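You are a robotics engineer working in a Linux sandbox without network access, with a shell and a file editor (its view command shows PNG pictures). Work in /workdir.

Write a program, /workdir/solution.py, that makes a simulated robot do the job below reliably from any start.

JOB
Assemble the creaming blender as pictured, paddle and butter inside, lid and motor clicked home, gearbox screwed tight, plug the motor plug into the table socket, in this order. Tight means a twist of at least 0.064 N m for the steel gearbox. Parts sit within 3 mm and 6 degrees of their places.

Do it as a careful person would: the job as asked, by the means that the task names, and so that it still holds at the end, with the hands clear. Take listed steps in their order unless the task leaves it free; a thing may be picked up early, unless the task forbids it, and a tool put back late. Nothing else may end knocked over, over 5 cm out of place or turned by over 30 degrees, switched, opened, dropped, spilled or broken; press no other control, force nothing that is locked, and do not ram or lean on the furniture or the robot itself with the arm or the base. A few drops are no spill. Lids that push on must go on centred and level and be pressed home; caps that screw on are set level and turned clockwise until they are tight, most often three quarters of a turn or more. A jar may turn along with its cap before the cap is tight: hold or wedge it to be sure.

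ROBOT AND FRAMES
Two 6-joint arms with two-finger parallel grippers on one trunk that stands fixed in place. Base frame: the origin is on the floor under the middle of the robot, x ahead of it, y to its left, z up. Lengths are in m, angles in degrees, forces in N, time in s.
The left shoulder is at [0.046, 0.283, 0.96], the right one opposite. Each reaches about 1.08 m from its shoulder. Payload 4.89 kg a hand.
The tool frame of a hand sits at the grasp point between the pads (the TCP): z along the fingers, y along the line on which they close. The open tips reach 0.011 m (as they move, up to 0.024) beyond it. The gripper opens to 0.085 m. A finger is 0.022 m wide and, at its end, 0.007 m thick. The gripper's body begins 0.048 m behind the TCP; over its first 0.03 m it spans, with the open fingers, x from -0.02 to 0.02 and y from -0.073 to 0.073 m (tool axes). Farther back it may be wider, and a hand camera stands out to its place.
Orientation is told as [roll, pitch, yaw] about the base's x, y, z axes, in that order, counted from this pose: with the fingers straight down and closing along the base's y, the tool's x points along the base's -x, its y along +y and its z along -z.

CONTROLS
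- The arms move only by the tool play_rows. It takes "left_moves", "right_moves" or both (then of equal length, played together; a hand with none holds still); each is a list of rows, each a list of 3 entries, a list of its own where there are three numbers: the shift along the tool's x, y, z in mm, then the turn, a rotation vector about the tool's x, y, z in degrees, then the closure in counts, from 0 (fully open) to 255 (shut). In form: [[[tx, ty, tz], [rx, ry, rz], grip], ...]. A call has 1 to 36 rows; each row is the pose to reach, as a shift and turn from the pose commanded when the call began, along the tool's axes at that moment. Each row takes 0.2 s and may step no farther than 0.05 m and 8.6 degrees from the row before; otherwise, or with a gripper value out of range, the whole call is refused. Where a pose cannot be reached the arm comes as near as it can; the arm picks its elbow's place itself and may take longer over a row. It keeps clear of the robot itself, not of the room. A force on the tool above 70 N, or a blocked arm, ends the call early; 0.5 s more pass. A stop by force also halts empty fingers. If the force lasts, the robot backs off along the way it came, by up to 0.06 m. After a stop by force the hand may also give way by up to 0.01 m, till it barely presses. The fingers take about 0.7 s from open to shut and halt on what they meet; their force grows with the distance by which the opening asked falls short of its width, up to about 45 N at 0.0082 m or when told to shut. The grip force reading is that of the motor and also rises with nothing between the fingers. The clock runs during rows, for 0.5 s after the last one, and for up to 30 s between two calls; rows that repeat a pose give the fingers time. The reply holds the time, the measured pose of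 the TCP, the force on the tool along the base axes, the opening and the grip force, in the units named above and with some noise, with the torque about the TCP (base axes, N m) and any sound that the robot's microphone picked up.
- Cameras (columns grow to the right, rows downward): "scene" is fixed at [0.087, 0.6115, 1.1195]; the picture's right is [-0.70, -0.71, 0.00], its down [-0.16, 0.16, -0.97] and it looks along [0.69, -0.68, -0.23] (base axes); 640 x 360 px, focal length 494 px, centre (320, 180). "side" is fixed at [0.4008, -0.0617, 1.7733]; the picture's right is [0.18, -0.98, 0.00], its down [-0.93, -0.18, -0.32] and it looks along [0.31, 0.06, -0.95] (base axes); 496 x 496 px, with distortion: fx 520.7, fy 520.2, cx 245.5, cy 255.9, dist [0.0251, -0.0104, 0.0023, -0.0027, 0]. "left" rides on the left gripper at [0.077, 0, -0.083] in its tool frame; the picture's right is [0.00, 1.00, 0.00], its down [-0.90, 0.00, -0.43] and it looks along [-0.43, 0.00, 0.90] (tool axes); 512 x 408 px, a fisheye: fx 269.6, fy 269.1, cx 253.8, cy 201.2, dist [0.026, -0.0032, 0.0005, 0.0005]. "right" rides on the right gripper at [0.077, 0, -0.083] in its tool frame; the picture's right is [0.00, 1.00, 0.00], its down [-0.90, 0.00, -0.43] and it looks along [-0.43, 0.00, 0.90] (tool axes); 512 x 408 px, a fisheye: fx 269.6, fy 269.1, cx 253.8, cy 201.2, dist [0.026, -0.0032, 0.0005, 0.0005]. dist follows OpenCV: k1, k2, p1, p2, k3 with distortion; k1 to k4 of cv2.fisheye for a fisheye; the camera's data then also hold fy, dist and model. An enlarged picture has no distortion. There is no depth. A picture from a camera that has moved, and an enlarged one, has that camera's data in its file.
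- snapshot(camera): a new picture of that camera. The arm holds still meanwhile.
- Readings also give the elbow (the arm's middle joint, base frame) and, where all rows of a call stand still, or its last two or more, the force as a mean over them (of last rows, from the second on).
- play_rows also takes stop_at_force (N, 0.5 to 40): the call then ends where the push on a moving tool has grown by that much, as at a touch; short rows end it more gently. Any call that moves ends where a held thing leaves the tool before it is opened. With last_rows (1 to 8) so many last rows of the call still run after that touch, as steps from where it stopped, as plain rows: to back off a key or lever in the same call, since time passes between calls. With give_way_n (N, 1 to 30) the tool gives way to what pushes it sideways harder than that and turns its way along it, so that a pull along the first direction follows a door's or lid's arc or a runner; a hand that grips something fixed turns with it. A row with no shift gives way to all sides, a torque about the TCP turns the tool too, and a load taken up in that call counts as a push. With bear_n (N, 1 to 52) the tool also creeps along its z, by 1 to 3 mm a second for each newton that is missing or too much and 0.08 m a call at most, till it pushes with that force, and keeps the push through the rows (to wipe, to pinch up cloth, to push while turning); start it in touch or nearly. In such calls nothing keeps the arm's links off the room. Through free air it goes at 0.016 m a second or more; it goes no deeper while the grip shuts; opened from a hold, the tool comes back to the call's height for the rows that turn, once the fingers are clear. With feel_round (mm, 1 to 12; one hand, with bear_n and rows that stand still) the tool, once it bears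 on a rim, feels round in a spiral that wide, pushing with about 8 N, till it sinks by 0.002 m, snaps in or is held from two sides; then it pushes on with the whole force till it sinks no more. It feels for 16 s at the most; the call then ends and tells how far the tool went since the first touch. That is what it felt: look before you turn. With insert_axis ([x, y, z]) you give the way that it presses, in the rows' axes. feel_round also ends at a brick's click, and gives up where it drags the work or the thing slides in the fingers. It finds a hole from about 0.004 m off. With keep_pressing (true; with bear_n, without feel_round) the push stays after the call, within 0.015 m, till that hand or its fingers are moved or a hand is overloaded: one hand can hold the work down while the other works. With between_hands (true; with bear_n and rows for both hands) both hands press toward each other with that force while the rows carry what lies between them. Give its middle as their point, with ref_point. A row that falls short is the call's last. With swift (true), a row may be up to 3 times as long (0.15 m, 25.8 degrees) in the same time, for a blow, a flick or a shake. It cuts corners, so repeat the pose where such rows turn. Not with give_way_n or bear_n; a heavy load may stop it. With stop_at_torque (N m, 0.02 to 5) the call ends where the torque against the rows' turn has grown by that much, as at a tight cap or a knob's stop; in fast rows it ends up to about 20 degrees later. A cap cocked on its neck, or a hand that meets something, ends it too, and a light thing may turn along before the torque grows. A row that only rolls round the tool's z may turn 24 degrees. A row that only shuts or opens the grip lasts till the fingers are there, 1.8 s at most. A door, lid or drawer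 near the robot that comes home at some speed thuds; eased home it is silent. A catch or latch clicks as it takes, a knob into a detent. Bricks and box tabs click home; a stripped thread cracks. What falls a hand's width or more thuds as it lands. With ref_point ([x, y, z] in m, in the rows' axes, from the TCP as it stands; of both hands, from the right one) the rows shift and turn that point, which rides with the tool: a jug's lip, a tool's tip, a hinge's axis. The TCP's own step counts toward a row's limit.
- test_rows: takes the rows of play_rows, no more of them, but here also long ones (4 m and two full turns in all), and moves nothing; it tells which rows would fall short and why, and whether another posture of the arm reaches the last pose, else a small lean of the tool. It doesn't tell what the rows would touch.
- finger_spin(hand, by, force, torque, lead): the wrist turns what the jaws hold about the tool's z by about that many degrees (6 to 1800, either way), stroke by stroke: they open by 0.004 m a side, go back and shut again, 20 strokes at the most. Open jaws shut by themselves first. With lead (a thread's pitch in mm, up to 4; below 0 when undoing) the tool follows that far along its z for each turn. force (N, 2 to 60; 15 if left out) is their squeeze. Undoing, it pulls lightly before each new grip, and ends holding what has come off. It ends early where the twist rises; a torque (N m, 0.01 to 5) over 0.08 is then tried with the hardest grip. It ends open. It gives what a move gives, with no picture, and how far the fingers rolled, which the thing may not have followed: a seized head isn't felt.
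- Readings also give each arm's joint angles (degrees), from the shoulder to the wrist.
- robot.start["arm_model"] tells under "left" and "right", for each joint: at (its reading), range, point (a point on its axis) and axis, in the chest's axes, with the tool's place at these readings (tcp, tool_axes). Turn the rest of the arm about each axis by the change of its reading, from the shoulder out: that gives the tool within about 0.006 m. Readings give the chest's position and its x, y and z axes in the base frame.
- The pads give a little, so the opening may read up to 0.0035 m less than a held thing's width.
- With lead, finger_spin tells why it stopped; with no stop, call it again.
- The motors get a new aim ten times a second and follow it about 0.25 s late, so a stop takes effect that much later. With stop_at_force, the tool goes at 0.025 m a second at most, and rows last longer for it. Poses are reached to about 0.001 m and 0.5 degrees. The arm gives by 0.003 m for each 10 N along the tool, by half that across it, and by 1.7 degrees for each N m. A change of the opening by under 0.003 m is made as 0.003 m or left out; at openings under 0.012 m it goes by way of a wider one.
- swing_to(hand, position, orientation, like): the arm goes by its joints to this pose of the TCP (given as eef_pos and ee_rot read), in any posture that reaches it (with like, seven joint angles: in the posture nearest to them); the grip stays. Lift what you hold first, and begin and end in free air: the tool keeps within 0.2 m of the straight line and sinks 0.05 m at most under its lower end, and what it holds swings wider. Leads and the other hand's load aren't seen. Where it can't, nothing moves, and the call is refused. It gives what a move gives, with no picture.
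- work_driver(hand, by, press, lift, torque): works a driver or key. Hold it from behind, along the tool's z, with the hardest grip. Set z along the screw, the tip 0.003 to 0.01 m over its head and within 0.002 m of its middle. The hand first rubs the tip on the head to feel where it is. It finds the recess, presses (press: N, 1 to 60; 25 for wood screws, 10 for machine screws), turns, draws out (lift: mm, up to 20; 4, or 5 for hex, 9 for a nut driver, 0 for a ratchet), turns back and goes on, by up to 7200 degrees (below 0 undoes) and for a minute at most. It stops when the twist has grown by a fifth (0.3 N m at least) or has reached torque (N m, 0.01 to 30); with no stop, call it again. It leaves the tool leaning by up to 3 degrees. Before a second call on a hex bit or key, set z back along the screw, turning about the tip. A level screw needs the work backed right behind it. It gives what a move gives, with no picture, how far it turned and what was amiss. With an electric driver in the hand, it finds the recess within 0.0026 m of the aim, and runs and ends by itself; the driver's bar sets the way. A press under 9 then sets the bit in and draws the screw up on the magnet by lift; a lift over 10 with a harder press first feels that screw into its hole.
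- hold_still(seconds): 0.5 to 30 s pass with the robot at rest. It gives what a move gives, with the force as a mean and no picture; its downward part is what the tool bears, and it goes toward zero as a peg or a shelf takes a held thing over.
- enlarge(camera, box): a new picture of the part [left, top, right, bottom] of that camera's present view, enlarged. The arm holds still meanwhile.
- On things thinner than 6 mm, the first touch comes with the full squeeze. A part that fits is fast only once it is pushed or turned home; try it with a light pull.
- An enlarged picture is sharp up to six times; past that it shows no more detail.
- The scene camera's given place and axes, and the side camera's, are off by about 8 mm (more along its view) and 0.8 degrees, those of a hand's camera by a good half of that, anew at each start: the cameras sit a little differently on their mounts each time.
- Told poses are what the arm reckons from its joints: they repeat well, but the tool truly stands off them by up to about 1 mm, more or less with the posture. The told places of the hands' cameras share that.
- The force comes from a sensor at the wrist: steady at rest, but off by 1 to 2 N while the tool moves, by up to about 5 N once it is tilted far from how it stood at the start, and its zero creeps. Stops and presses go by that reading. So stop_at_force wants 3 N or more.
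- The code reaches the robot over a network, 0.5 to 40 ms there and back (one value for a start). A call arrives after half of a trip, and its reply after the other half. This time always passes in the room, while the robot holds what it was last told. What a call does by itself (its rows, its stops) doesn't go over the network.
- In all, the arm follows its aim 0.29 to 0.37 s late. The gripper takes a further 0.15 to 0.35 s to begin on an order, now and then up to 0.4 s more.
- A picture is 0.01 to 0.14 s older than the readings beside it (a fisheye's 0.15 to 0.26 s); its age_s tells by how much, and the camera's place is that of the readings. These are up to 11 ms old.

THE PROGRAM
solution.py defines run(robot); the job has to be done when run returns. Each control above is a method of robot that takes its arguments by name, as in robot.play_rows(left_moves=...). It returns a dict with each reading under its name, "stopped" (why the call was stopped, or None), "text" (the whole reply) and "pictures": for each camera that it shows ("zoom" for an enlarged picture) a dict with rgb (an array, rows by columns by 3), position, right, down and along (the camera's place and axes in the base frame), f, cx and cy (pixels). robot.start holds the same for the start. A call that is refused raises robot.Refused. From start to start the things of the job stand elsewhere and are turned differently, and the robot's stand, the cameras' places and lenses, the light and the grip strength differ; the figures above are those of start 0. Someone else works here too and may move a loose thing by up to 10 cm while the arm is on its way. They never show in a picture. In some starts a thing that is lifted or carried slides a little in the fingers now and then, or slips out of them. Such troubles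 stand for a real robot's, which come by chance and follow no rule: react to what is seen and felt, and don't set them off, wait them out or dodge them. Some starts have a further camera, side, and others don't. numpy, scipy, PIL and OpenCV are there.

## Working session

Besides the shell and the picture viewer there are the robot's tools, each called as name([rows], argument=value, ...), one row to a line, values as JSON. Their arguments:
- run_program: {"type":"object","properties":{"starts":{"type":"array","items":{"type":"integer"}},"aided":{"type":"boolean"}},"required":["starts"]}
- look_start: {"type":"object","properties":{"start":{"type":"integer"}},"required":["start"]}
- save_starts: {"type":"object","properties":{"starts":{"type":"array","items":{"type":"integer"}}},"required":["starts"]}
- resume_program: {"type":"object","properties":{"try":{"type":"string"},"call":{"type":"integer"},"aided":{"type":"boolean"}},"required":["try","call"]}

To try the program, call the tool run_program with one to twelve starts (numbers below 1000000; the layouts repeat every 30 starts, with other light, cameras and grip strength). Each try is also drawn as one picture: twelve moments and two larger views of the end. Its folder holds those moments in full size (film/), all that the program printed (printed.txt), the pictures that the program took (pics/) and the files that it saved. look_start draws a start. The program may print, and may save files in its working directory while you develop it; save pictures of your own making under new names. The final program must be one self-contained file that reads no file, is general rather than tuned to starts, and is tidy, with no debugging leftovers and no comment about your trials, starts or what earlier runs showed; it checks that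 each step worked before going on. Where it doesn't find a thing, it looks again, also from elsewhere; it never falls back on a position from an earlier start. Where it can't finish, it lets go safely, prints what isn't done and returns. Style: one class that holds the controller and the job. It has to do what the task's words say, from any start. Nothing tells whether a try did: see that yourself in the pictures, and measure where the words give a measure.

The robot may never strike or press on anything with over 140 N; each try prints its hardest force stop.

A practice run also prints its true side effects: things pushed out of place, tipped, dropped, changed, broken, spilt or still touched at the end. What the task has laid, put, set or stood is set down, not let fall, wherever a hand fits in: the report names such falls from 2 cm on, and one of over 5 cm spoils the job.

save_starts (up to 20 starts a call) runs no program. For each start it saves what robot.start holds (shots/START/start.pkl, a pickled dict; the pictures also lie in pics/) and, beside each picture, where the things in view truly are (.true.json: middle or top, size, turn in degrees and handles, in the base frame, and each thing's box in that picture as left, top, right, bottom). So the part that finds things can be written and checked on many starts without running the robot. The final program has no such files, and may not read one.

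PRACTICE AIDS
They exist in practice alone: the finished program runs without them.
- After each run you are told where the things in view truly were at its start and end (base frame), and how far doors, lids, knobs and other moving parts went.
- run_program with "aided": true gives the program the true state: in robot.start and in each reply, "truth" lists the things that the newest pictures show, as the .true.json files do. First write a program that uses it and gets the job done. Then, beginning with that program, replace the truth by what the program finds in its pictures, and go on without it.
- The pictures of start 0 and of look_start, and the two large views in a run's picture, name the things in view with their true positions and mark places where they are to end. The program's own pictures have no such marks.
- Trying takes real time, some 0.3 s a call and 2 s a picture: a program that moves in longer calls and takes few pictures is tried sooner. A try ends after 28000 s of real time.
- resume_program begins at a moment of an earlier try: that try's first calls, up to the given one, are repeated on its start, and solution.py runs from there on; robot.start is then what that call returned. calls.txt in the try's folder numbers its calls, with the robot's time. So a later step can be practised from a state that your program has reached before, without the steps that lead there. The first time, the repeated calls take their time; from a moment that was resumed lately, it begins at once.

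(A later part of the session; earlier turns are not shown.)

```bash
cd /workdir; cat dev/p4_job.py
```

```text
# ---------------------------------------------------------------- the job

HANDS = dict(left=1, right=-1)
LOOSE = 31 * MM  # the opening that lets go of butter inside the tub
PUSH_GAP = 16 * MM  # between a part and the middle of the fingertips when a push begins
CUBES = ('butter 1', 'butter 2')
PARTS = ('tub', 'socket', 'holder', 'lid', 'gearbox', 'motor', 'plug', 'paddle', *CUBES)

# Where the left hand looks at the table from (x, y, z, yaw, tilt), and where it waits. The right hand mirrors it.
SURVEY = [(0.70, 0.20, 1.05, 0, 25), (0.68, 0.27, 1.06, 0, 0), (0.78, 0.17, 1.06, 65, 0),
          (0.80, 0.24, 1.06, -60, 20), (0.82, 0.20, 1.06, -100, -10), (0.86, 0.22, 1.06, -160, 0)]
ASIDE = [(0, 0, 0, 0, 0), (-0.08, -0.03, -0.02, 10, 0), (0.01, 0.08, 0, -15, 8)]
WAITING = (0.47, 0.42, 1.08, 0, 0)

# The places over the table at which one hand may pass a part to the other.
OFFERS = [(x, y, z) for x in (0.66, 0.76) for y in (-0.04, 0.08) for z in (0.15, 0.22, 0.3)]


def station(hand, x, y, z, yaw, tilt):
    return pose([x, HANDS[hand] * y, z]) @ turn(Z, HANDS[hand] * yaw) @ turn(Y, -tilt) @ DOWN


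def kind(name):
    return name.split()[0]


def require(condition, trouble):
    if not condition:
        raise RuntimeError(trouble)


class Assembler:
    """Moves the two arms and does the job. What goes wrong raises RuntimeError, and the step is tried again."""

    def __init__(self, robot):
        self.robot = robot
        self.reading = dict(robot.start)
        self.arms = {hand: arm_geometry(robot.start['arm_model'][hand], np.array(robot.start['chest position']))
                     for hand in HANDS}
        self.lenses = {hand: dict(robot.start['pictures'][hand]) for hand in HANDS}
        self.cameras = {hand: between(self.tool(hand), camera_pose(self.lenses[hand])) for hand in HANDS}
        self.corrections = {}  # from told to true camera poses, in the tool's frame
        self.openings = dict.fromkeys(HANDS, OPEN)
        self.hand = 'left'  # the hand at work
        self.held = self.in_hand = self.taken_from = None  # the part it holds, its pose in the hand and before
        self.grips = None  # the kind of grip in use
        self.clicked = self.cord_in_way = False
        self.table = self.bare = self.extent = None
        self.walls = np.zeros((0, 3))
        self.misses = 0  # the surveys that did not show all parts
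        self.at = {}  # where the parts are
        self.stack = ['tub']  # the parts that are in or on the tub

    # ---- the robot

    def call(self, control, **arguments):
        reply = getattr(self.robot, control)(**arguments)
        self.reading.update(reply)
        sounds = reply['text'].partition('heard')[2].partition('\n')[0]
        self.clicked |= 'snap' in sounds or 'click' in sounds
        return reply

    def tool(self, hand=None):
        hand = hand or self.hand
        angles = Rotation.from_euler('xyz', self.reading[hand + '_ee_rot'], degrees=True)
        return pose(self.reading[hand + '_eef_pos'], angles.as_matrix()) @ DOWN

    def play(self, paths, **options):
        """One call that takes each hand through its poses. Returns why it stopped, if it did."""
        for hand, path in paths.items():
            moves, closure = between(self.tool(hand), path), round(255 * (1 - self.openings[hand] / OPEN))
            options[hand + '_moves'] = [[shift, spun, closure] for shift, spun
                                        in zip((place(moves) / MM).tolist(), rotvec(moves).tolist())]
        stopped = self.call('play_rows', **options)['stopped']
        if self.held:
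            width = self.grips.width
            self.check_hold('left the tool' not in (stopped or '')
                            and self.reading[self.hand + '_width'] > max(width - 7 * MM, width / 2))
        return stopped

    def follow(self, paths, step=0.04, **options):
        """Follows paths of any length to their ends, and comes to rest there."""
        while True:
            paths = {hand: np.vstack([[self.tool(hand)], path]) for hand, path in paths.items()}
            count = int(max(effort(path, step)[-1] for path in paths.values())) + 1
            paths = {hand: spaced(path, count) for hand, path in paths.items()}
            rows = np.minimum(np.arange(min(count + 2, 36)), count - 1)
            stopped = self.play({hand: path[rows] for hand, path in paths.items()}, **options)
            if stopped or count <= 34:
                return stopped
            paths = {hand: path[rows[-1]:] for hand, path in paths.items()}

    def move(self, *path, step=None):
        stopped = self.follow({self.hand: path}, step or (0.03 if self.held else 0.04))
        require(not stopped, f'the {self.hand} hand was stopped: {stopped}')

    def feel(self, goal, gentle, force=5):
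        """Goes straight to a pose, the last stretch gently, unless it touches something. Tells whether it did."""
        way = place(self.tool()) - place(goal)
        if np.linalg.norm(way) > gentle + 5 * MM:
            if self.follow({self.hand: [pose(unit(way) * gentle) @ goal]}, 5 * MM, stop_at_force=force):
                return True
        return gentle > 0 and bool(self.follow({self.hand: [goal]}, 2 * MM, stop_at_force=force))

    def press(self, way, force, **options):
        axis = (way @ self.tool()[:3, :3]).tolist()
        self.play({self.hand: np.array([self.tool()] * 10)}, bear_n=force, insert_axis=axis, **options)

    def set_opening(self, opening, rows=3):
        self.openings[self.hand] = opening
        self.play({self.hand: np.array([self.tool()] * rows)})

    def check_hold(self, holds):
        if not holds:
            lost, self.held = self.held, None
            require(False, f'the {lost} slipped out of the fingers')

    # ---- room and routes

    def obstacles(self, but=(), cord=False):
        """The surfaces of all that stands on the table, for distance queries, and maybe the room of the hanging cord."""
        skins = [apply(T, SKINS[kind(name)]) for name, T in self.at.items() if name != self.held and name not in but]
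        if cord and 'motor' in self.at and self.held != 'motor' and lean(self.at['motor']) < 30:
            top = place(self.at['motor']) + 0.21 * Z
            foot = place(self.at['socket']) + 0.07 * unit(top - place(self.at['socket'])) * [1, 1, 0]
            skins.append(np.linspace(top + ring(40, 0, 12), foot, 25).reshape(-1, 3))
        return cKDTree(np.vstack([self.walls] + skins))

    def balls(self, hand, loaded=True):
        """A hand and what it holds as balls in the tool's frame."""
        if not self.held or hand != self.hand:
            return hand_balls(self.openings[hand])
        load = apply(self.in_hand, SKINS[kind(self.held)])
        load = load[np.unique(np.round(load / 0.008), axis=0, return_index=True)[1]]
        return np.vstack([hand_balls(self.grips.width)] + [np.c_[load, np.full(len(load), 0.004)]] * loaded)

    def room(self, hand, poses, balls, obstacles):
        """The clearance of hand and arm at each pose, up to 5 cm. The table is known better, so its gap counts more."""
        corners = linkage(self.arms[hand], joints(self.arms[hand], poses)[0])[1]
        links = np.hstack([corners[:, :-1] + np.diff(corners, axis=1) * share for share in (0.4, 0.6, 0.8, 1)])
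        centres, radii = np.hstack([apply(poses, balls[:, :3]), links]), np.r_[balls[:, 3], [0.05] * links.shape[1]]
        near = obstacles.query(centres, distance_upper_bound=0.1)[0] - radii
        return np.minimum(np.minimum(near, 4 * (centres[..., 2] - radii - self.table)).min(1), 0.05)

    def strain(self, hand, poses, balls, obstacles):
        """How awkward each of an array of tool poses is: infinite where it is out of reach or touches something."""
        cost, good = np.full(poses.shape[:-2], np.inf), reaches(self.arms[hand], poses)
        good &= (poses[..., 2, :3] @ balls[:, :3].T - balls[:, 3]).min(-1) + poses[..., 2, 3] > self.table
        if good.any():
            q, slack = joints(self.arms[hand], poses[good])
            room = self.room(hand, poses[good], balls, obstacles)
            cost[good] = np.where(room > 2 * MM, 4 * np.exp(-room / 0.012) + 0.4 * np.exp(-slack / 0.02)
                                  + 0.3 * ((q[:, 4] - 90) / 60) ** 2 + 0.2 * (q[:, 5] / 170) ** 4, np.inf)
        return cost

    def raised(self, hand, poses, height):
        """Poses lifted until nothing of hand and load is under a height, and drawn in to stay within reach."""
        balls, arm = self.balls(hand), self.arms[hand]
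        lowest = (apply(poses, balls[:, :3])[..., 2] - balls[:, 3]).min(-1)
        poses = pose(np.outer(np.maximum(height - lowest, 0), Z)) @ poses
        for _ in range(3):
            inward = unit((arm['base'] - place(poses)) * [1, 1, 0])
            poses = pose(inward * np.maximum(0.005 - joints(arm, poses)[1], 0)[:, None]) @ poses
        return poses

    def route(self, hand, goal):
        """The lowest clear way to a pose: up, across by the joints, and down."""
        arm, ends, balls = self.arms[hand], np.array([self.tool(hand), goal]), self.balls(hand)
        if self.table is None:
            return linkage(arm, np.linspace(*joints(arm, ends)[0], 30))[0]
        obstacles = self.obstacles(cord=True)
        end_room, best = self.room(hand, ends, balls, obstacles), (np.inf, None)
        for height in [0] * int(effort(ends, 1)[-1] < 0.16) + [0.11, 0.16, 0.22, 0.28, 0.35, 0.42]:
            across = linkage(arm, np.linspace(*joints(arm, self.raised(hand, ends, self.table + height))[0], 30))[0]
            path = np.vstack([ends[:1], self.raised(hand, across, self.table + height), ends[1:]])
            probes, run = spaced(path, 40), np.linspace(0, effort(path, 1)[-1], 41)[1:]
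            wanted = np.minimum(np.minimum(end_room[0] + 0.1 * run, end_room[1] + 0.1 * (run[-1] - run)), 0.035)
            lack = max((wanted - 3 * MM - self.room(hand, probes, balls, obstacles)).max(), 0)
            best = min(best, (lack + 0.01 * height, path), key=lambda option: option[0])
            if not lack:
                break
        return best[1]

    def travel(self, goal):
        self.move(*self.route(self.hand, goal))

    def use(self, hand):
        """Makes a hand the one at work, and sends the other to wait."""
        for other in set(HANDS) - {hand}:
            if gap(self.tool(other), station(other, *WAITING)) > 0.02:
                self.hand, self.openings[other] = other, OPEN
                self.travel(station(other, *WAITING))
        self.hand = hand

    # ---- looking

    def view(self, hand, tool):
        """The camera's data for a pose of its hand."""
        return dict(self.lenses[hand], eye=tool @ self.corrections[hand] @ self.cameras[hand])

    def picture(self, hand, points=None):
        """A picture from a hand: the whole view, or the part that shows some points."""
        tool = self.tool(hand)
        if points is None:
            picture = self.call('snapshot', camera=hand)['pictures'][hand]
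        else:
            size = np.array(self.lenses[hand]['rgb'].shape[1::-1])
            pixels = np.clip(project(self.view(hand, tool), points), 0, size)
            middle, half = (pixels.max(0) + pixels.min(0)) / 2, np.ptp(pixels, axis=0).max() / 2 + 22
            box = np.clip([middle - half, middle + half], 0, size).astype(int).ravel().tolist()
            picture = self.call('enlarge', camera=hand, box=box)['pictures']['zoom']
        eye = tool @ self.corrections.get(hand, pose()) @ between(tool, camera_pose(picture))
        return dict(picture, eye=eye, tool=tool, hand=hand)

    def cover(self, tool, loaded=True):
        """The balls with which the hand at work hides things from its camera."""
        balls = self.balls(self.hand, loaded)
        balls = balls[balls[:, 2] > -0.09]
        return np.c_[apply(tool, balls[:, :3]), balls[:, 3] + MM]

    def survey(self):
        """Pictures of the table from all the stations that are clear. After a miss the stations lie elsewhere."""
        self.openings = dict.fromkeys(HANDS, OPEN)
        pictures = []
        for view in np.add(SURVEY, ASIDE[self.misses % len(ASIDE)]):
            goals = {hand: station(hand, *view) for hand in HANDS}
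            if self.table is not None:
                obstacles = self.obstacles(cord=True)
                goals = {hand: goal for hand, goal in goals.items()
                         if self.room(hand, goal[None], hand_balls(OPEN), obstacles)[0] > 0.03}
            if goals:
                stopped = self.follow({hand: self.route(hand, goal) for hand, goal in goals.items()})
                require(not stopped, f'the survey was stopped: {stopped}')
                pictures += [self.picture(hand) for hand in goals]
        self.follow({hand: self.route(hand, station(hand, *WAITING)) for hand in HANDS})
        return pictures

    def map_table(self, pictures):
        """Calibrates the cameras, then finds the table's height by the tub's rim, its extent and what stands on it."""
        for hand in set(HANDS) - set(self.corrections):
            own = [picture for picture in pictures if picture['hand'] == hand]
            mount = calibrate(own)
            self.corrections[hand] = self.cameras[hand] @ mount @ np.linalg.inv(self.cameras[hand])
            for picture in own:
                picture['eye'] = picture['eye'] @ mount
        anywhere = np.ones(FIELD.shape[:2], bool)
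        score, x, y, _, height = max(
            (*likely_places(SHAPES['tub'], pose(), {85: grain(level(pictures, z + 0.085))}, 0, anywhere, 1)[0], z)
            for z in np.arange(0.68, 0.81, 0.01))
        tub, quality = fit(SHAPES['tub'], pose([x, y, height]), pictures, (4, 4, 8, 0, 0, 0))
        require(quality > 0.35, 'the tub was not found')
        self.table = tub[2, 3]
        self.extent = table_top(level(pictures, self.table + 3 * MM))[1]

    def put(self, name, T):
        """Notes where a part is. The parts of the stack move together."""
        if name in self.stack and name in self.at:
            shift = pose(place(T) - place(self.at[name]))
            self.at.update({other: shift @ self.at[other] for other in self.stack})
        self.at[name] = pose(place(T)) if name == 'tub' else T

    def taken(self, margin, but=()):
        """The cells on which the parts stand."""
        return np.any([footprint(apply(T, SKINS[kind(name)]), margin) for name, T in self.at.items()
                       if name not in but and name != self.held] + [self.extent & False], 0)

    def others(self, area):
        """The corners of the things on the table that are no parts, from some area on."""
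        return things(self.extent & ~self.bare & ~self.taken(0.014), area)

    def guesses(self, name, pictures, near):
        """Poses at which a part may lie, the likeliest first, each with its rank and the play in its turn."""
        model, rests = SHAPES[kind(name)], RESTS[kind(name)]
        free = self.extent & ~self.taken(0, [name, 'holder'] + self.stack * (kind(name) == 'butter'))
< truncated lines 277-592 >
... hold_costs = np.where(apart > 3 * MM, 4 * np.exp(-apart / 0.012), np.inf)
        hold_costs += np.tile(self.placing_costs(taker, self.held, grips, goals, way), len(grips.turns))
        holds = np.argsort(hold_costs)[:60]
        poses = (pose(np.add(OFFERS, self.table * Z))[:, None] @ pose(R=Rotation.random(500, 0).as_matrix())).reshape(-1, 4, 4)

        def costs(hand, tools, balls):
            from_own_side = HANDS[hand] * tools[..., 1, 2] < -0.35
            cost = np.full(from_own_side.shape, np.inf)
            cost[from_own_side] = self.strain(hand, tools[from_own_side], balls, obstacles)
            return cost

        offers = costs(self.hand, poses @ giving, self.balls(self.hand)) + 4 * place(poses)[:, 2]
        best = np.argsort(offers)[:150]
        tools = poses[best, None] @ taking[holds]
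        cost = offers[best, None] + hold_costs[holds] + np.maximum(costs(taker, tools, other),
                                                                   costs(taker, tools @ pose(-0.09 * Z), other))
        i, j = np.unravel_index(cost.argmin(), cost.shape)
        self.log('hand over', cost[i, j], apart[holds[j]], np.round(tools[i, j][:3, 2:].T, 2), np.round((poses[best[i]] @ giving)[:3, 2], 2))  # DEV
        require(np.isfinite(cost[i, j]), f'the {self.held} cannot be passed to the other hand')
        turn_number, hold_number = divmod(holds[j], len(grips.holds))
        return poses[best[i]], grips.turns[turn_number], grips.holds[hold_number]

    def hand_over(self, goals, way):
        """Passes the held part to the other hand, in a grip with which it can go to one of some poses."""
        name, giver, opening = self.held, self.hand, self.grips.opening
        taker, = set(HANDS) - {giver}
        offer, turned_by, hold = self.plan_hand_over(taker, goals, way)
        self.travel(offer @ np.linalg.inv(self.in_hand))
        self.measure_held()
        self.move(offer @ np.linalg.inv(self.in_hand))
        self.at[name], self.hand, self.held = offer, taker, None
        try:
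            self.grasp(name, FITTING[name], turned_by, hold, 0.09)
        except RuntimeError:
            self.travel(station(taker, *WAITING))
            self.hand, self.held = giver, name
            raise
        self.hand = giver
        self.let_go(opening, 0.09)
        self.use(taker)
        self.held = name

    def fetch(self, name, goals, way):
        """Gets a part into a hand, in a grip with which it can go to one of the poses that goals() gives."""
        for _ in range(5):
            if self.take(name, FITTING[kind(name)], goals, way):
                return
            if name not in RIGHTING or lean(self.at[name]) < 45:
                self.shift(name, self.handy(name))
            elif self.take(name, RIGHTING[name]):
                return self.hand_over(goals(), way)
            else:
                self.nudge(name, self.handy(name))
        require(False, f'no grip takes the {name} to its place')

    def line_up(self, base, seats, way, hover, extra=0):
        """Brings the held part to hover before the best of its seats on a base. Returns its pose when home there."""
        sight, located = self.top() if base == 'tub' else base, False
        aim = lambda: pose(-hover * way) @ self.at[base] @ seat @ np.linalg.inv(self.in_hand)
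        for _ in range(9):
            seat = seats[self.choose_goal(self.at[base] @ seats, way, extra)]
            if not located:
                located = self.locate(sight, aim())
                continue
            self.travel(aim())
            view = self.view(self.hand, self.tool())
            points = outline(SHAPES[sight], self.at[sight], place(view['eye']))[0]
            seen = in_view(view, points, self.cover(self.tool()))
            picture = self.measure_held(points[seen])
            located = seen.mean() < 0.5 or self.measure(sight, picture)
            off = between(self.tool(), aim())
            if located and np.linalg.norm(place(off)) < 2.5 * MM and np.linalg.norm(rotvec(off)) < 2:
                self.move(aim())
                return self.at[base] @ seat
        require(False, f'the {self.held} could not be lined up with the {sight}')

    def short_of(self, home, way):
        """How far the held part still has to go along a way."""
        return (place(home) - place(self.tool() @ self.in_hand)) @ way

    def insert(self, name, base, seats, hover, play, way=-Z, extra=0):
        """Takes a part and feels it into a seat until it is at most play short of home. Returns its home."""
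        self.fetch(name, lambda: self.at[base] @ seats, way)
        for attempt in range(3):
            home = self.line_up(base, seats, way, hover, extra)
            above, self.clicked = self.tool(), False
            self.feel(pose(3 * MM * way) @ home @ np.linalg.inv(self.in_hand), min(hover, 0.032))
            self.log('touch', name, round(self.short_of(home, way) / MM, 1))  # DEV
            if self.short_of(home, way) > play and attempt:
                self.press(way, 10, feel_round=4)
            if self.short_of(home, way) <= play:
                return home
            self.move(above, step=0.01)
        require(False, f'the {name} does not go into its place')

    def click_home(self, home, way):
        """Presses the held part until it clicks."""
        for force in (26, 34, 44, 52):
            if not self.clicked:
                self.press(way, force)
                self.log('press', force, round(self.short_of(home, way) / MM, 1), self.clicked)  # DEV
        if not self.clicked:
            self.move(pose(-0.03 * way) @ self.tool(), step=0.01)
            require(False, f'the {self.held} did not click')

    def leave(self, name, home):
        """Lets go of a part that is in its place on the stack, and looks whether it stays there."""
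        self.at[name] = home
        self.stack.append(name)
        self.let_go()
        self.locate(name, self.tool())

    def leave_loose(self, name, home):
        """The same for a part that nothing holds in its place."""
        try:
            self.leave(name, home)
            if name == 'paddle':
                foot = self.at[name]
                self.locate('tub', self.tool())
                require(gap(foot, self.at['tub']) < 5 * MM, 'the paddle is not on its pin')
        except RuntimeError:
            self.stack.remove(name)
            raise

    # ---- the steps

    def seats(self, name):
        return pose(SEATS[name] * Z) @ ROUND

    def butter_slack(self, poses):
        """The reach to spare, straight down over some poses, of the hand that gets at the butter."""
        cubes = [self.at[name] for name in CUBES if name not in self.stack]
        arm = min(self.arms.values(), key=lambda arm: max(gap(T, pose(arm['base'])) for T in cubes))
        return joints(arm, pose(place(poses) + 0.15 * Z) @ DOWN)[1]

    def reach_into_tub(self):
        """Moves the tub nearer if the butter could not be put into it where it stands."""
        tub, fitted = self.at['tub'], 'paddle' in self.stack
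        if self.butter_slack(self.at['paddle'] @ BESIDE_BLADES if fitted else tub[None]).min() < (0.007 if fitted else 0.011):
            self.shift('tub', lambda T: np.where(self.butter_slack(T) > (0.04 if fitted else 0.015), 0, np.inf)
                       + 8 * gap(T, tub) + 5 * gap(T, self.at['socket']))

    def find_all(self):
        pictures, missing = self.find_parts()
        require(not missing, 'not found: ' + ', '.join(missing))
        self.cord_in_way = cord_near(pictures, self.at['tub'])

    def make_room(self):
        if self.cord_in_way:
            self.shift('motor', self.handy('motor'))
            self.find_all()
        self.reach_into_tub()

    def fit_paddle(self):
        """Sets the paddle on its pin, turned so that both sides of its blades are within reach."""
        seats = self.seats('paddle')
        slack = self.butter_slack((self.at['tub'] @ seats)[:, None] @ BESIDE_BLADES).min(1)
        extra = 300 * np.maximum(0.012 - slack, 0)
        self.leave_loose('paddle', self.insert('paddle', 'tub', seats, 0.09, 4 * MM, extra=extra))

    def add_butter(self, name):
        """Sets a cube on the tub's floor, on a free side of the blades."""
        if gap(self.at[name], self.at['tub']) < 0.05:
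            return self.stack.append(name)
        self.reach_into_tub()
        seats = BESIDE_BLADES
        for other in set(CUBES) - {name}:
            if gap(self.at[other], self.at['tub']) < 0.05:
                seats = seats[[np.argmax(gap(self.at['paddle'] @ seats, self.at[other]))]]
        self.fetch(name, lambda: self.at['paddle'] @ seats, -Z)
        home = self.line_up('paddle', seats, -Z, 0.1)
        self.feel(pose(2 * MM * Z) @ home @ np.linalg.inv(self.in_hand), 0.02, 4)
        self.log('touch', name, round(self.short_of(home, -Z) / MM, 1))  # DEV
        if self.short_of(home, -Z) > 0.016:
            self.move(pose(0.1 * Z) @ home @ np.linalg.inv(self.in_hand), step=0.01)
            require(False, f'the {name} does not go down into the tub')
        self.held, self.at[name] = None, home
        self.set_opening(LOOSE)
        self.move(pose(0.1 * Z) @ self.tool(), step=0.015)
        self.travel(self.viewpoint(name, self.tool()))
        require((self.measure(name) or self.look_around(name))
                and gap(self.at[name], self.at['tub']) < 0.05, f'the {name} is not in the tub')
        self.stack.append(name)

    def click_on(self, name, hover, play):
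        if name not in self.stack:
            home = self.insert(name, 'tub', self.seats(name), hover, play)
            self.click_home(home, -Z)
            self.leave(name, home)

    def set_gearbox(self):
        self.leave_loose('gearbox', pose(3 * MM * Z) @ self.insert('gearbox', 'tub', self.seats('gearbox'), 0.045, 6 * MM))

    def tighten_gearbox(self):
        """Turns the gearbox clockwise, in the longest strokes that there is room for, until the twist rises."""
        turns, hold = turn(Z, -np.arange(0, 720, 5)), grips((0, 0, 24), 12, 52, [0])[0]
        for _ in range(8):
            best = (0, None, None)
            for hand in HANDS:
                free = self.seat_costs(hand, 'gearbox', self.at['gearbox'] @ turns @ hold, FITTING['gearbox'].opening) < 2.5
                runs = [np.argmin(np.r_[free[k:k + 60], False]) for k in range(72)]
                best = max(best, (max(runs) + 0.5 * (hand == self.hand), hand, np.argmax(runs)), key=lambda run: run[0])
            length, hand, first = best
            require(length > 7, 'there is no room to turn the gearbox')
            self.use(hand)
            self.openings[hand] = FITTING['gearbox'].opening
            if not self.locate('gearbox', self.at['gearbox'] @ turns[first] @ hold @ pose(-0.05 * Z)):
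                continue
            self.grasp('gearbox', FITTING['gearbox'], turns[first], hold)
            try:
                tight = self.twist(5 * (int(length) - 5))
            finally:
                self.let_go()
            if tight:
                self.at['gearbox'][2, 3] = self.at['tub'][2, 3] + SEATS['gearbox']
                return
        require(False, 'the gearbox does not get tight')

    def twist(self, degrees):
        """One stroke of at most so many degrees. Tells whether the gearbox held against twice the twist asked for."""
        start, rest = self.tool(), self.reading[self.hand + '_wrist_torque'][2]
        roll = lambda angles, **options: self.play({self.hand: self.tool() @ turn(Z, angles)}, bear_n=4, **options)
        for done in range(0, degrees, 150):
            stopped = roll(np.arange(5, min(degrees - done, 150) + 1, 5), stop_at_torque=0.1)
            self.log('roll', stopped, self.reading[self.hand + '_wrist_torque'], np.round(place(self.tool()) - place(start), 4), heading(self.tool()[:3, 0]) - heading(start[:3, 0]))  # DEV
            for _ in range(5 * bool(stopped)):
                roll(np.r_[1:5, 4, 4, 4])
                self.log('roll', self.reading[self.hand + '_wrist_torque'], rest)  # DEV
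                if self.reading[self.hand + '_wrist_torque'][2] - rest > 0.128:
                    return True
            if stopped:
                break
        return False

    def plug_in(self):
        way, off = self.at['socket'][:3, 0], lambda: place(between(self.at['socket'] @ PLUGGED, self.at['plug']))
        if np.linalg.norm(off()) > 4 * MM:
            home = self.insert('plug', 'socket', PLUGGED[None], 0.028, 14 * MM, way)
            self.click_home(home, way)
            self.at['plug'] = home
            self.let_go()
        self.locate('plug', self.at['plug'] @ FITTING['plug'].holds[0] @ pose(-0.05 * Z))
        require(np.linalg.norm(off()) < 4 * MM, 'the plug is not in the socket')

    def put_away(self):
        """Sets the held part down again: where it came from, or else on a bare spot."""
        goals, extra = self.spots(self.held, self.handy(self.held))
        if self.taken_from[2, 3] < self.table + 0.05:
            goals, extra = np.vstack([goals, [self.taken_from]]), np.r_[extra, extra.min()]
        self.set_down(goals, extra)

    def recover(self):
        """After a trouble: puts away what is held and looks at everything anew."""
        if self.held:
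            self.put_away()
        if self.table is not None:
            self.find_parts()

    def do_job(self):
        steps = [('find the parts', self.find_all), ('make room', self.make_room), ('fit the paddle', self.fit_paddle),
                 ('add the first butter cube', lambda: self.add_butter('butter 1')),
                 ('add the second butter cube', lambda: self.add_butter('butter 2')),
                 ('click the lid on', lambda: self.click_on('lid', 0.035, 4 * MM)), ('set the gearbox on', self.set_gearbox),
                 ('screw the gearbox tight', self.tighten_gearbox), ('click the motor in', lambda: self.click_on('motor', 0.028, 6 * MM)),
                 ('plug the motor in', self.plug_in)]
        steps = steps[self.first_step:]  # DEV
        while steps and self.attempt(*steps[0]):
            steps.pop(0)
        try:
            if self.held:
                self.put_away()
            self.use(None)
        except (RuntimeError, self.robot.Refused) as trouble:
            print('Could not draw the hands clear:', trouble)
        print('Not done: ' + '; '.join(label for label, _ in steps) if steps else 'The blender is assembled and plugged in.')

    def attempt(self, label, step):
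        """Does a step, with some more tries if it goes wrong. Tells whether it worked."""
        for count in range(5):
            try:
                if count:
                    self.recover()
                step()
                return True
            except (RuntimeError, self.robot.Refused) as trouble:
                print(f'Could not {label}: {trouble}.')
        return False


def run(robot):
    Assembler(robot).do_job()
```

```bash
cd /workdir; sed -n 270,440p dev/p4_job.py
```

```text
        """The corners of the things on the table that are no parts, from some area on."""
        return things(self.extent & ~self.bare & ~self.taken(0.014), area)

    def guesses(self, name, pictures, near):
        """Poses at which a part may lie, the likeliest first, each with its rank and the play in its turn."""
        model, rests = SHAPES[kind(name)], RESTS[kind(name)]
        free = self.extent & ~self.taken(0, [name, 'holder'] + self.stack * (kind(name) == 'butter'))
        if name == 'paddle':
            free &= cv2.erode(self.extent.astype(np.uint8), disc(0.014)).astype(bool) & ~self.taken(0.012, [name])
            for corners in self.others(0.004):
                free &= ~footprint(corners, 0.012)
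        if kind(name) == 'butter':
            tones = np.nan_to_num(level(pictures, self.table + 0.03))
            free &= (tones[..., 1] - tones[..., 2] > 0.18) & (tones[..., 1] > 0)
        searches = [(self.table, free, *rest) for rest in rests]
        if name in SEATS and 'tub' in self.at:
            seated = self.table + SEATS[name]
            if name in self.stack:
                searches = [(seated, free | self.taken(0, set(self.at) - set(self.stack)), pose(), *rests[0][1:])]
            elif name == self.due():
                searches.append((seated, around(self.at['tub'], 0.02), pose(), *rests[0][1:]))
        found = []
        for foot, allowed, rest, heights, span in searches:
            edge_maps = {height: grain(level(pictures, foot + height * MM)) for height in heights}
            places = likely_places(model, rest, edge_maps, span, allowed & (near is None or around(near, 0.15)), 20)
            found += [(rank, pose([x, y, foot]) @ turn(Z, yaw + flip) @ rest, 8 * (span > 0))
                      for rank, (_, x, y, yaw) in enumerate(places) for flip in [0, 180][:1 + (span == 360)]]
        return sorted(found, key=lambda guess: guess[0])

    def detect(self, name, pictures, near=None):
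        """Searches pictures for a part, anywhere or near a pose. Tells whether it was found."""
        best, enough = (0, None), 0.36 if near is None else 0.45
        qs = []  # DEV
        for rank, guess, play in self.guesses(name, pictures, near):
            if rank and best[0] > max(0.58 - 0.04 * rank, enough + 0.03):
                break
            T, quality = fit(SHAPES[kind(name)], guess, pictures, (4, 4, 1.5, 0, 0, play), count=60 + 80 * (near is not None))
            best = max(best, (quality, T), key=lambda option: option[0])
            qs.append(quality)  # DEV
        self.log('detect', name, len(qs), np.round(sorted(qs)[::-1][:4], 2), np.argmax(qs + [0]), best[0] and round(lean(best[1])))  # DEV
        if best[0] > enough:
            self.put(name, best[1])
        return best[0] > enough

    def find_parts(self):
        """Surveys the table and notes where the stack and all loose parts are. Returns the pictures and what is missing."""
        pictures = self.survey()
        if self.table is None:
            self.map_table(pictures)
        self.bare = table_top(level(pictures, self.table + 3 * MM))[0] & self.extent
        loose = [name for name in PARTS if name not in self.stack]
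        missing = [self.top()] * (not self.detect(self.top(), pictures))
        before = {name: self.at.pop(name) for name in loose if name in self.at}
        missing += [name for name in loose if not self.detect(name, pictures) and name != 'holder']
        self.at = {**before, **self.at}
        self.misses += bool(missing)
        if not len(self.walls) and 'socket' in self.at:
            walls = [wall(corners, self.table, self.at['socket'][:3, 0]) for corners in self.others(0.012)]
            self.walls = np.vstack([self.walls] + walls)
        return pictures, missing

    def due(self):
        """The part that goes on the stack next."""
        return next((name for name in ('paddle', 'lid', 'gearbox', 'motor') if name not in self.stack), None)

    def top(self):
        """The part by which the stack is seen best."""
        return [name for name in self.stack if name in ('tub', 'lid', 'gearbox')][-1]

    def viewpoint(self, name, near):
        """A pose close to a given one, from which the camera sees much of a part."""
        ahead = unit(np.cross(near[:3, 1], Z))
        shifts = np.array([up * Z + far * ahead for up in (0, 0.04, 0.08, 0.13)
                           for far in (0, 0.04, -0.04, 0.08, -0.08, 0.13, -0.13)])
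        poses = pose(shifts) @ near
        points = outline(SHAPES[kind(name)], self.at[name], place(self.view(self.hand, near)['eye']), 60)[0]
        seen = np.array([in_view(self.view(self.hand, T), points, self.cover(T)).mean() for T in poses])
        strain = self.strain(self.hand, poses, self.balls(self.hand), self.obstacles())
        return poses[np.argmax(seen - 1.5 * np.linalg.norm(shifts, axis=1) - 0.1 * np.minimum(strain, 100))]

    def measure(self, name, picture=None):
        """Refines a part's pose by a close picture. Tells whether it was there."""
        model, T = SHAPES[kind(name)], self.at[name]
        picture = picture or self.picture(self.hand, apply(T, SKINS[kind(name)]))
        yaw = 6 * (kind(name) in ('paddle', 'butter', 'plug', 'socket') or 45 < lean(T) < 135)
        rocks = [0] if name in self.stack + ['socket'] else [dict(plug=5, motor=1).get(name, 0), 8]
        fits = [fit(model, T, [picture], (3, 3, 1 + rock / 3, rock, rock, yaw), cover=self.cover(picture['tool']))
                for rock in rocks]
        T, quality = fits[-1 if fits[-1][1] > fits[0][1] + 0.08 else 0]
        self.log('measure', name, T, quality, picture)  # DEV
        if quality > 0.37:
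            self.put(name, T)
        return quality > 0.37

    def look_around(self, name):
        """Searches the surroundings of a part's place from two heights. Tells whether it was found."""
        pictures = [self.picture(self.hand)]
        self.travel(self.raised(self.hand, pose(0.07 * Z) @ self.tool()[None], self.table + 0.12)[0])
        return self.detect(name, pictures + [self.picture(self.hand)], self.at[name])

    def locate(self, name, near):
        """Measures a part from near a pose. If it is gone, searches for it and returns False."""
        self.travel(self.viewpoint(name, near))
        if self.measure(name):
            return True
        before = self.at[name]
        if not self.look_around(name):
            require(not self.held, f'the {name} is not where it was')
            pictures, missing = self.find_parts()
            require(self.detect(name, pictures) if name in self.stack else name not in missing, f'the {name} was not found')
        return gap(self.at[name], before) < 3 * MM and np.linalg.norm(rotvec(between(before, self.at[name]))) < 5

    def measure_held(self, also=np.zeros((0, 3))):
        """Measures how the part lies in the fingers, which let it slide and swing in the plane of their pads.

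        Returns the picture, which shows some more points too.
        """
        tool, model = self.tool(), SHAPES[kind(self.held)]
        picture = self.picture(self.hand, np.vstack([apply(tool @ self.in_hand, SKINS[kind(self.held)]), also]))
        soft, cover, quality = kind(self.held) == 'butter', self.cover(tool, False), -1
        starts = [(2.5, slide, swing) for slide in (0, 0.012, 0.024) for swing in (0, 15, -15, 30, -30, 45, -45)]
        for k, slide, swing in [(1, 0, 0)] + starts[:1 if soft else None]:
            found = fit(model, pose(-slide * Z) @ tool @ turn(Y, swing) @ self.in_hand, [picture],
                        ((0.4 if soft else 3) * k, 0.7, 3 * k, 1, 3 * k, 1), 0.005 * k, axes=tool, cover=cover)
            if found[1] > quality + 0.04:
                T, quality = found
            if quality > 0.56:
                break
        self.log('held', self.held, T, quality, picture)  # DEV
        if soft:
            _, green, blue = sample(picture['rgb'], project(picture, apply(T, model['middle'][None, None])))[0, 0]
            self.check_hold(green > 1.45 * blue)
        require(quality > 0.36, f'the {self.held} lies askew in the fingers')
        self.in_hand = between(tool, T)
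        return picture

    # ---- taking and placing

    def seat_costs(self, hand, name, tools, opening, way=None):
        """How awkward it is to come to tool poses from above or along a way, and to leave them along the fingers."""
        if kind(name) == 'butter' and way is not None:
            tools, opening = pose(0.035 * Z) @ tools, LOOSE
        balls, obstacles = hand_balls(opening), self.obstacles([name])
        cost = self.strain(hand, tools, balls, obstacles)
        good = np.isfinite(cost)
        for stage in (pose(0.05 * (Z if way is None else -way)) @ tools[good], tools[good] @ pose(-0.05 * Z)):
            cost[good] = np.maximum(cost[good], self.strain(hand, stage, balls, obstacles))
        return cost

    def placing_costs(self, hand, name, grips, goals, way, extra=0):
        """For each hold, how awkward the best of some goals is."""
        costs = self.seat_costs(hand, name, goals[:, None] @ grips.holds, grips.opening, way)
        return (costs + np.reshape(extra, (-1, 1))).min(0)

    def choose_grip(self, name, grips, goals=None, way=None, extra=0):
        """The best hand, turn and hold for taking a part, if need be to one of some poses, or None."""
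        best = (np.inf, None)
        for hand in HANDS:
            cost = self.seat_costs(hand, name, self.at[name] @ grips.turns[:, None] @ grips.holds, grips.opening)
            cost += np.linspace(0, 1, len(grips.holds)) + 0.1 * (hand != self.hand)
            cost += 0.3 * np.abs(grips.turns[:, None, 2, 1] > 0)
            if goals is not None and np.isfinite(cost).any():
                cost += self.placing_costs(hand, name, grips, goals, way, extra)
            i, j = np.unravel_index(cost.argmin(), cost.shape)
            best = min(best, (cost[i, j], (hand, grips.turns[i], grips.holds[j])), key=lambda option: option[0])
        self.log('grip', name, round(best[0], 2), best[1] and (best[1][0], np.round(joints(self.arms[best[1][0]], self.at[name] @ best[1][1] @ best[1][2])[0]), round(180 - lean(self.at[name] @ best[1][1] @ best[1][2]))))  # DEV
        return best[1]

    def choose_goal(self, goals, way=None, extra=0):
        """The number of the pose to which the held part is brought most easily."""
        arm, tools = self.arms[self.hand], goals @ np.linalg.inv(self.in_hand)
```

```bash
cd /workdir; sed -n 440,596p dev/p4_job.py
```

```text
        arm, tools = self.arms[self.hand], goals @ np.linalg.inv(self.in_hand)
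        cost = self.seat_costs(self.hand, self.held, tools, self.grips.opening, way) + extra
        cost += np.abs(joints(arm, tools)[0] - joints(arm, self.tool())[0]).sum(1) / 800
        require(np.isfinite(cost.min()), f'the {self.held} cannot be brought to its place in this grip')
        return cost.argmin()

    def grasp(self, name, grips, turned_by, hold, back=0.05):
        """Comes to a part along the fingers and closes them on it."""
        tool, self.openings[self.hand] = self.at[name] @ turned_by @ hold, grips.opening
        self.travel(tool @ pose(-back * Z))
        if self.feel(tool, 0) and np.linalg.norm(place(tool) - place(self.tool())) > 4 * MM:
            self.move(self.tool() @ pose(-back * Z))
            require(False, f'the fingers met something on their way to the {name}')
        if kind(name) == 'butter':
            self.pinch(grips.width)
        else:
            self.set_opening(max(grips.width - 14 * MM, 0))
        found = self.reading[self.hand + '_width']
        self.log('grasp', name, found, self.reading[self.hand + '_grip_force'])  # DEV
        if abs(found - grips.width) > 3 * MM:
            self.let_go(grips.opening, back)
            require(False, f'the fingers did not close well on the {name}')
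        self.held, self.grips = name, grips
        self.in_hand = np.linalg.inv(turned_by @ hold if name == 'paddle' else hold)
        self.taken_from = tool @ self.in_hand

    def pinch(self, width):
        """Closes on something soft in short steps, just until the fingers feel it."""
        for squeeze in (1 * MM, 1.35 * MM):
            self.set_opening(width - squeeze + 3.4 * MM, 5)
            self.set_opening(width - squeeze, 6)
            if self.reading[self.hand + '_grip_force'] > 0.6:
                break

    def let_go(self, opening=None, back=0.05):
        self.held = None
        self.set_opening(opening or self.grips.opening)
        self.move(self.tool() @ pose(-back * Z), step=0.02)

    def take(self, name, grips, goals=lambda: None, way=None, extra=0):
        """Picks a part up so that it can go to one of the poses that goals() gives. Tells whether a grip allows that."""
        for _ in range(4):
            choice = self.choose_grip(name, grips, goals(), way, extra)
            if not choice:
                return False
            hand, turned_by, hold = choice
            self.use(hand)
            self.openings[hand] = grips.opening
            if self.locate(name, self.at[name] @ turned_by @ hold @ pose(-0.05 * Z)):
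                self.grasp(name, grips, turned_by, hold)
                self.move(pose(0.05 * Z) @ self.tool(), step=0.015)
                self.log('lifted', self.reading[hand + '_force'], self.reading[hand + '_wrist_torque'], np.round((self.tool() @ self.in_hand)[:3, 2], 2))  # DEV
                return True
        require(False, f'the {name} could not be measured')

    def set_down(self, goals, extra=0):
        """Sets the held part down on the table, at the best of some poses."""
        name, T = self.held, goals[self.choose_goal(goals, None, extra)]
        aim = lambda height: pose(height * Z) @ T @ np.linalg.inv(self.in_hand)
        self.travel(aim(0.04))
        try:
            self.measure_held()
        except RuntimeError:
            require(self.held, f'the {name} was lost on the way')
        self.move(aim(0.04))
        self.feel(aim(-4 * MM), 0.014)
        self.put(name, self.tool() @ self.in_hand)
        self.let_go()

    def spots(self, name, wish):
        """Poses on bare spots of the table for a part, and how poorly each suits. wish(poses) adds to that."""
        free = (self.bare | footprint(apply(self.at[name], SKINS[kind(name)]), 0.02)) & self.extent
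        free &= ~self.taken(0, self.stack if name == 'tub' else [name])
        space = cv2.distanceTransform(free.astype(np.uint8), cv2.DIST_L2, 3) * GRID
        room = cv2.distanceTransform((free | ~self.extent).astype(np.uint8), cv2.DIST_L2, 3) * GRID
        places = FIELD[::8, ::8][space[::8, ::8] > 0.02]
        rests = dict(motor=ROUND[::2] @ RESTS['motor'][1][0], plug=ROUND[::2], paddle=ROUND[:18:3]).get(name, pose()[None])
        poses = (pose(np.c_[places, np.full(len(places), self.table)])[:, None] @ rests).reshape(-1, 4, 4)
        under = cells(apply(poses, SKINS[kind(name)][::17]))
        cost = np.where(space[under].min(1) > 4 * MM, 3 * np.exp(-room[under].min(1) / 0.03) + wish(poses), np.inf)
        turns = ROUND[::2] if len(rests) == 1 else pose()[None]
        best = np.argsort(cost)[:200 // len(turns)]
        require(np.isfinite(cost[best]).any(), f'there is no free spot for the {name}')
        return (poses[best, None] @ turns).reshape(-1, 4, 4), np.repeat(cost[best], len(turns))

    def handy(self, name):
        """Tells for poses of a part on the table how poorly it could be taken on from there."""
        middle, socket = pose([0.72, 0, 0]), self.at['socket']
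        if name == 'motor':
            return lambda T: 4 * gap(T @ pose(0.25 * Z), socket) + 4 * gap(T @ pose(0.08 * Z), middle) + T[:, 0, 2]
        if name == 'plug':
            return lambda T: 6 * gap(T, socket @ pose(-0.13 * X)) - 1.5 * T[:, :3, 0] @ socket[:3, 0]
        return lambda T: 6 * gap(T, middle)

    def shift(self, name, wish):
        """Moves a part to a bare spot of the table, or pushes it free if no grip gets at it."""
        goals, extra = self.spots(name, wish)
        if self.take(name, MOVING[kind(name)], lambda: goals, None, extra):
            self.set_down(goals, extra)
        else:
            self.nudge(name, wish)

    def plan_push(self, name, wish):
        """The hand, the first pose and the shift of the push that gives a part the most room."""
        skin, balls = apply(self.at[name], SKINS[kind(name)]), hand_balls(0)
        everything, others = self.obstacles(), self.obstacles(self.stack if name == 'tub' else [name])
        middle, best = skin.mean(0) * [1, 1, 0], (np.inf, None)
        for along in ROUND[::2]:
            way, side = along[:3, :2].T
            shifts = np.outer(np.arange(0, 0.11, 0.01), way)
            swept = skin[::5] + shifts[:, None]
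            clear = others.query(swept, distance_upper_bound=0.1)[0].min(1)
            free = np.cumprod((clear > min(clear[0], 5 * MM) - 2 * MM) & self.extent[cells(swept)].all(1))
            gain = np.where(free, 8 * np.exp(-clear / 0.025) + wish(pose(shifts) @ self.at[name]), np.inf)[2:]
            for height in [h for h in (0.005, 0.014, 0.035, 0.048) if h < np.ptp(skin[:, 2]) - 5 * MM and free[2]]:
                met = skin[(np.abs((skin - middle) @ side) < 0.011) & (skin[:, 2] > self.table + height)]
                back = ((met - middle) @ way).min(initial=0) - PUSH_GAP
                tools = pose(middle + back * way + (self.table + height) * Z) @ along @ PUSHES
                shift = shifts[2 + gain.argmin()] + 0.008 * way
                stages = [(tools, everything), (tools @ pose(-0.06 * Z), everything),
                          (pose(shift / 2) @ tools, others), (pose(shift) @ tools, others)]
                for hand in HANDS:
                    cost = np.max([self.strain(hand, poses, balls, near) for poses, near in stages], 0)
                    best = min(best, (gain.min() + cost.min() + 60 * height, (hand, tools[cost.argmin()], shift)),
                               key=lambda option: option[0])
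        require(best[1], f'the {name} is out of reach')
        self.log('push', name, round(best[0], 2), best[1][0], place(best[1][1]), best[1][1][:3, 2], best[1][2])  # DEV
        return best[1]

    def nudge(self, name, wish):
        """Pushes a part over the table with the shut fingertips."""
        hand, start, shift = self.plan_push(name, wish)
        self.use(hand)
        self.openings[hand] = OPEN
        if self.locate(name, start @ pose(-0.1 * Z)):
            self.set_opening(0)
            self.travel(start @ pose(-0.06 * Z))
            if not self.feel(start, 0):
                self.feel(pose(shift) @ start, 0, 15)
                self.put(name, pose((place(self.tool()) - place(start)) * [1, 1, 0] - 0.008 * unit(shift)) @ self.at[name])
                self.move(pose(-5 * MM * unit(shift)) @ self.tool())
            self.move(self.tool() @ pose(-0.1 * Z))
            self.openings[hand] = OPEN
            self.locate(name, self.tool())

    def plan_hand_over(self, taker, goals, way):
        """Where the held part is best offered to the other hand, and that hand's turn and hold on it."""
        grips, giving = FITTING[self.held], np.linalg.inv(self.in_hand)
        own, other, obstacles = hand_balls(self.grips.width + 0.016), hand_balls(grips.opening), self.obstacles()
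        taking = (grips.turns[:, None] @ grips.holds).reshape(-1, 4, 4)
        apart = np.array([(cdist(points, apply(giving, own[:, :3])) - other[:, 3:] - own[:, 3]).min()
                          for points in apply(taking, other[:, :3])])
        hold_costs = np.where(apart > 3 * MM, 4 * np.exp(-apart / 0.012), np.inf)
        hold_costs += np.tile(self.placing_costs(taker, self.held, grips, goals, way), len(grips.turns))
        holds = np.argsort(hold_costs)[:60]
        poses = (pose(np.add(OFFERS, self.table * Z))[:, None] @ pose(R=Rotation.random(500, 0).as_matrix())).reshape(-1, 4, 4)
```

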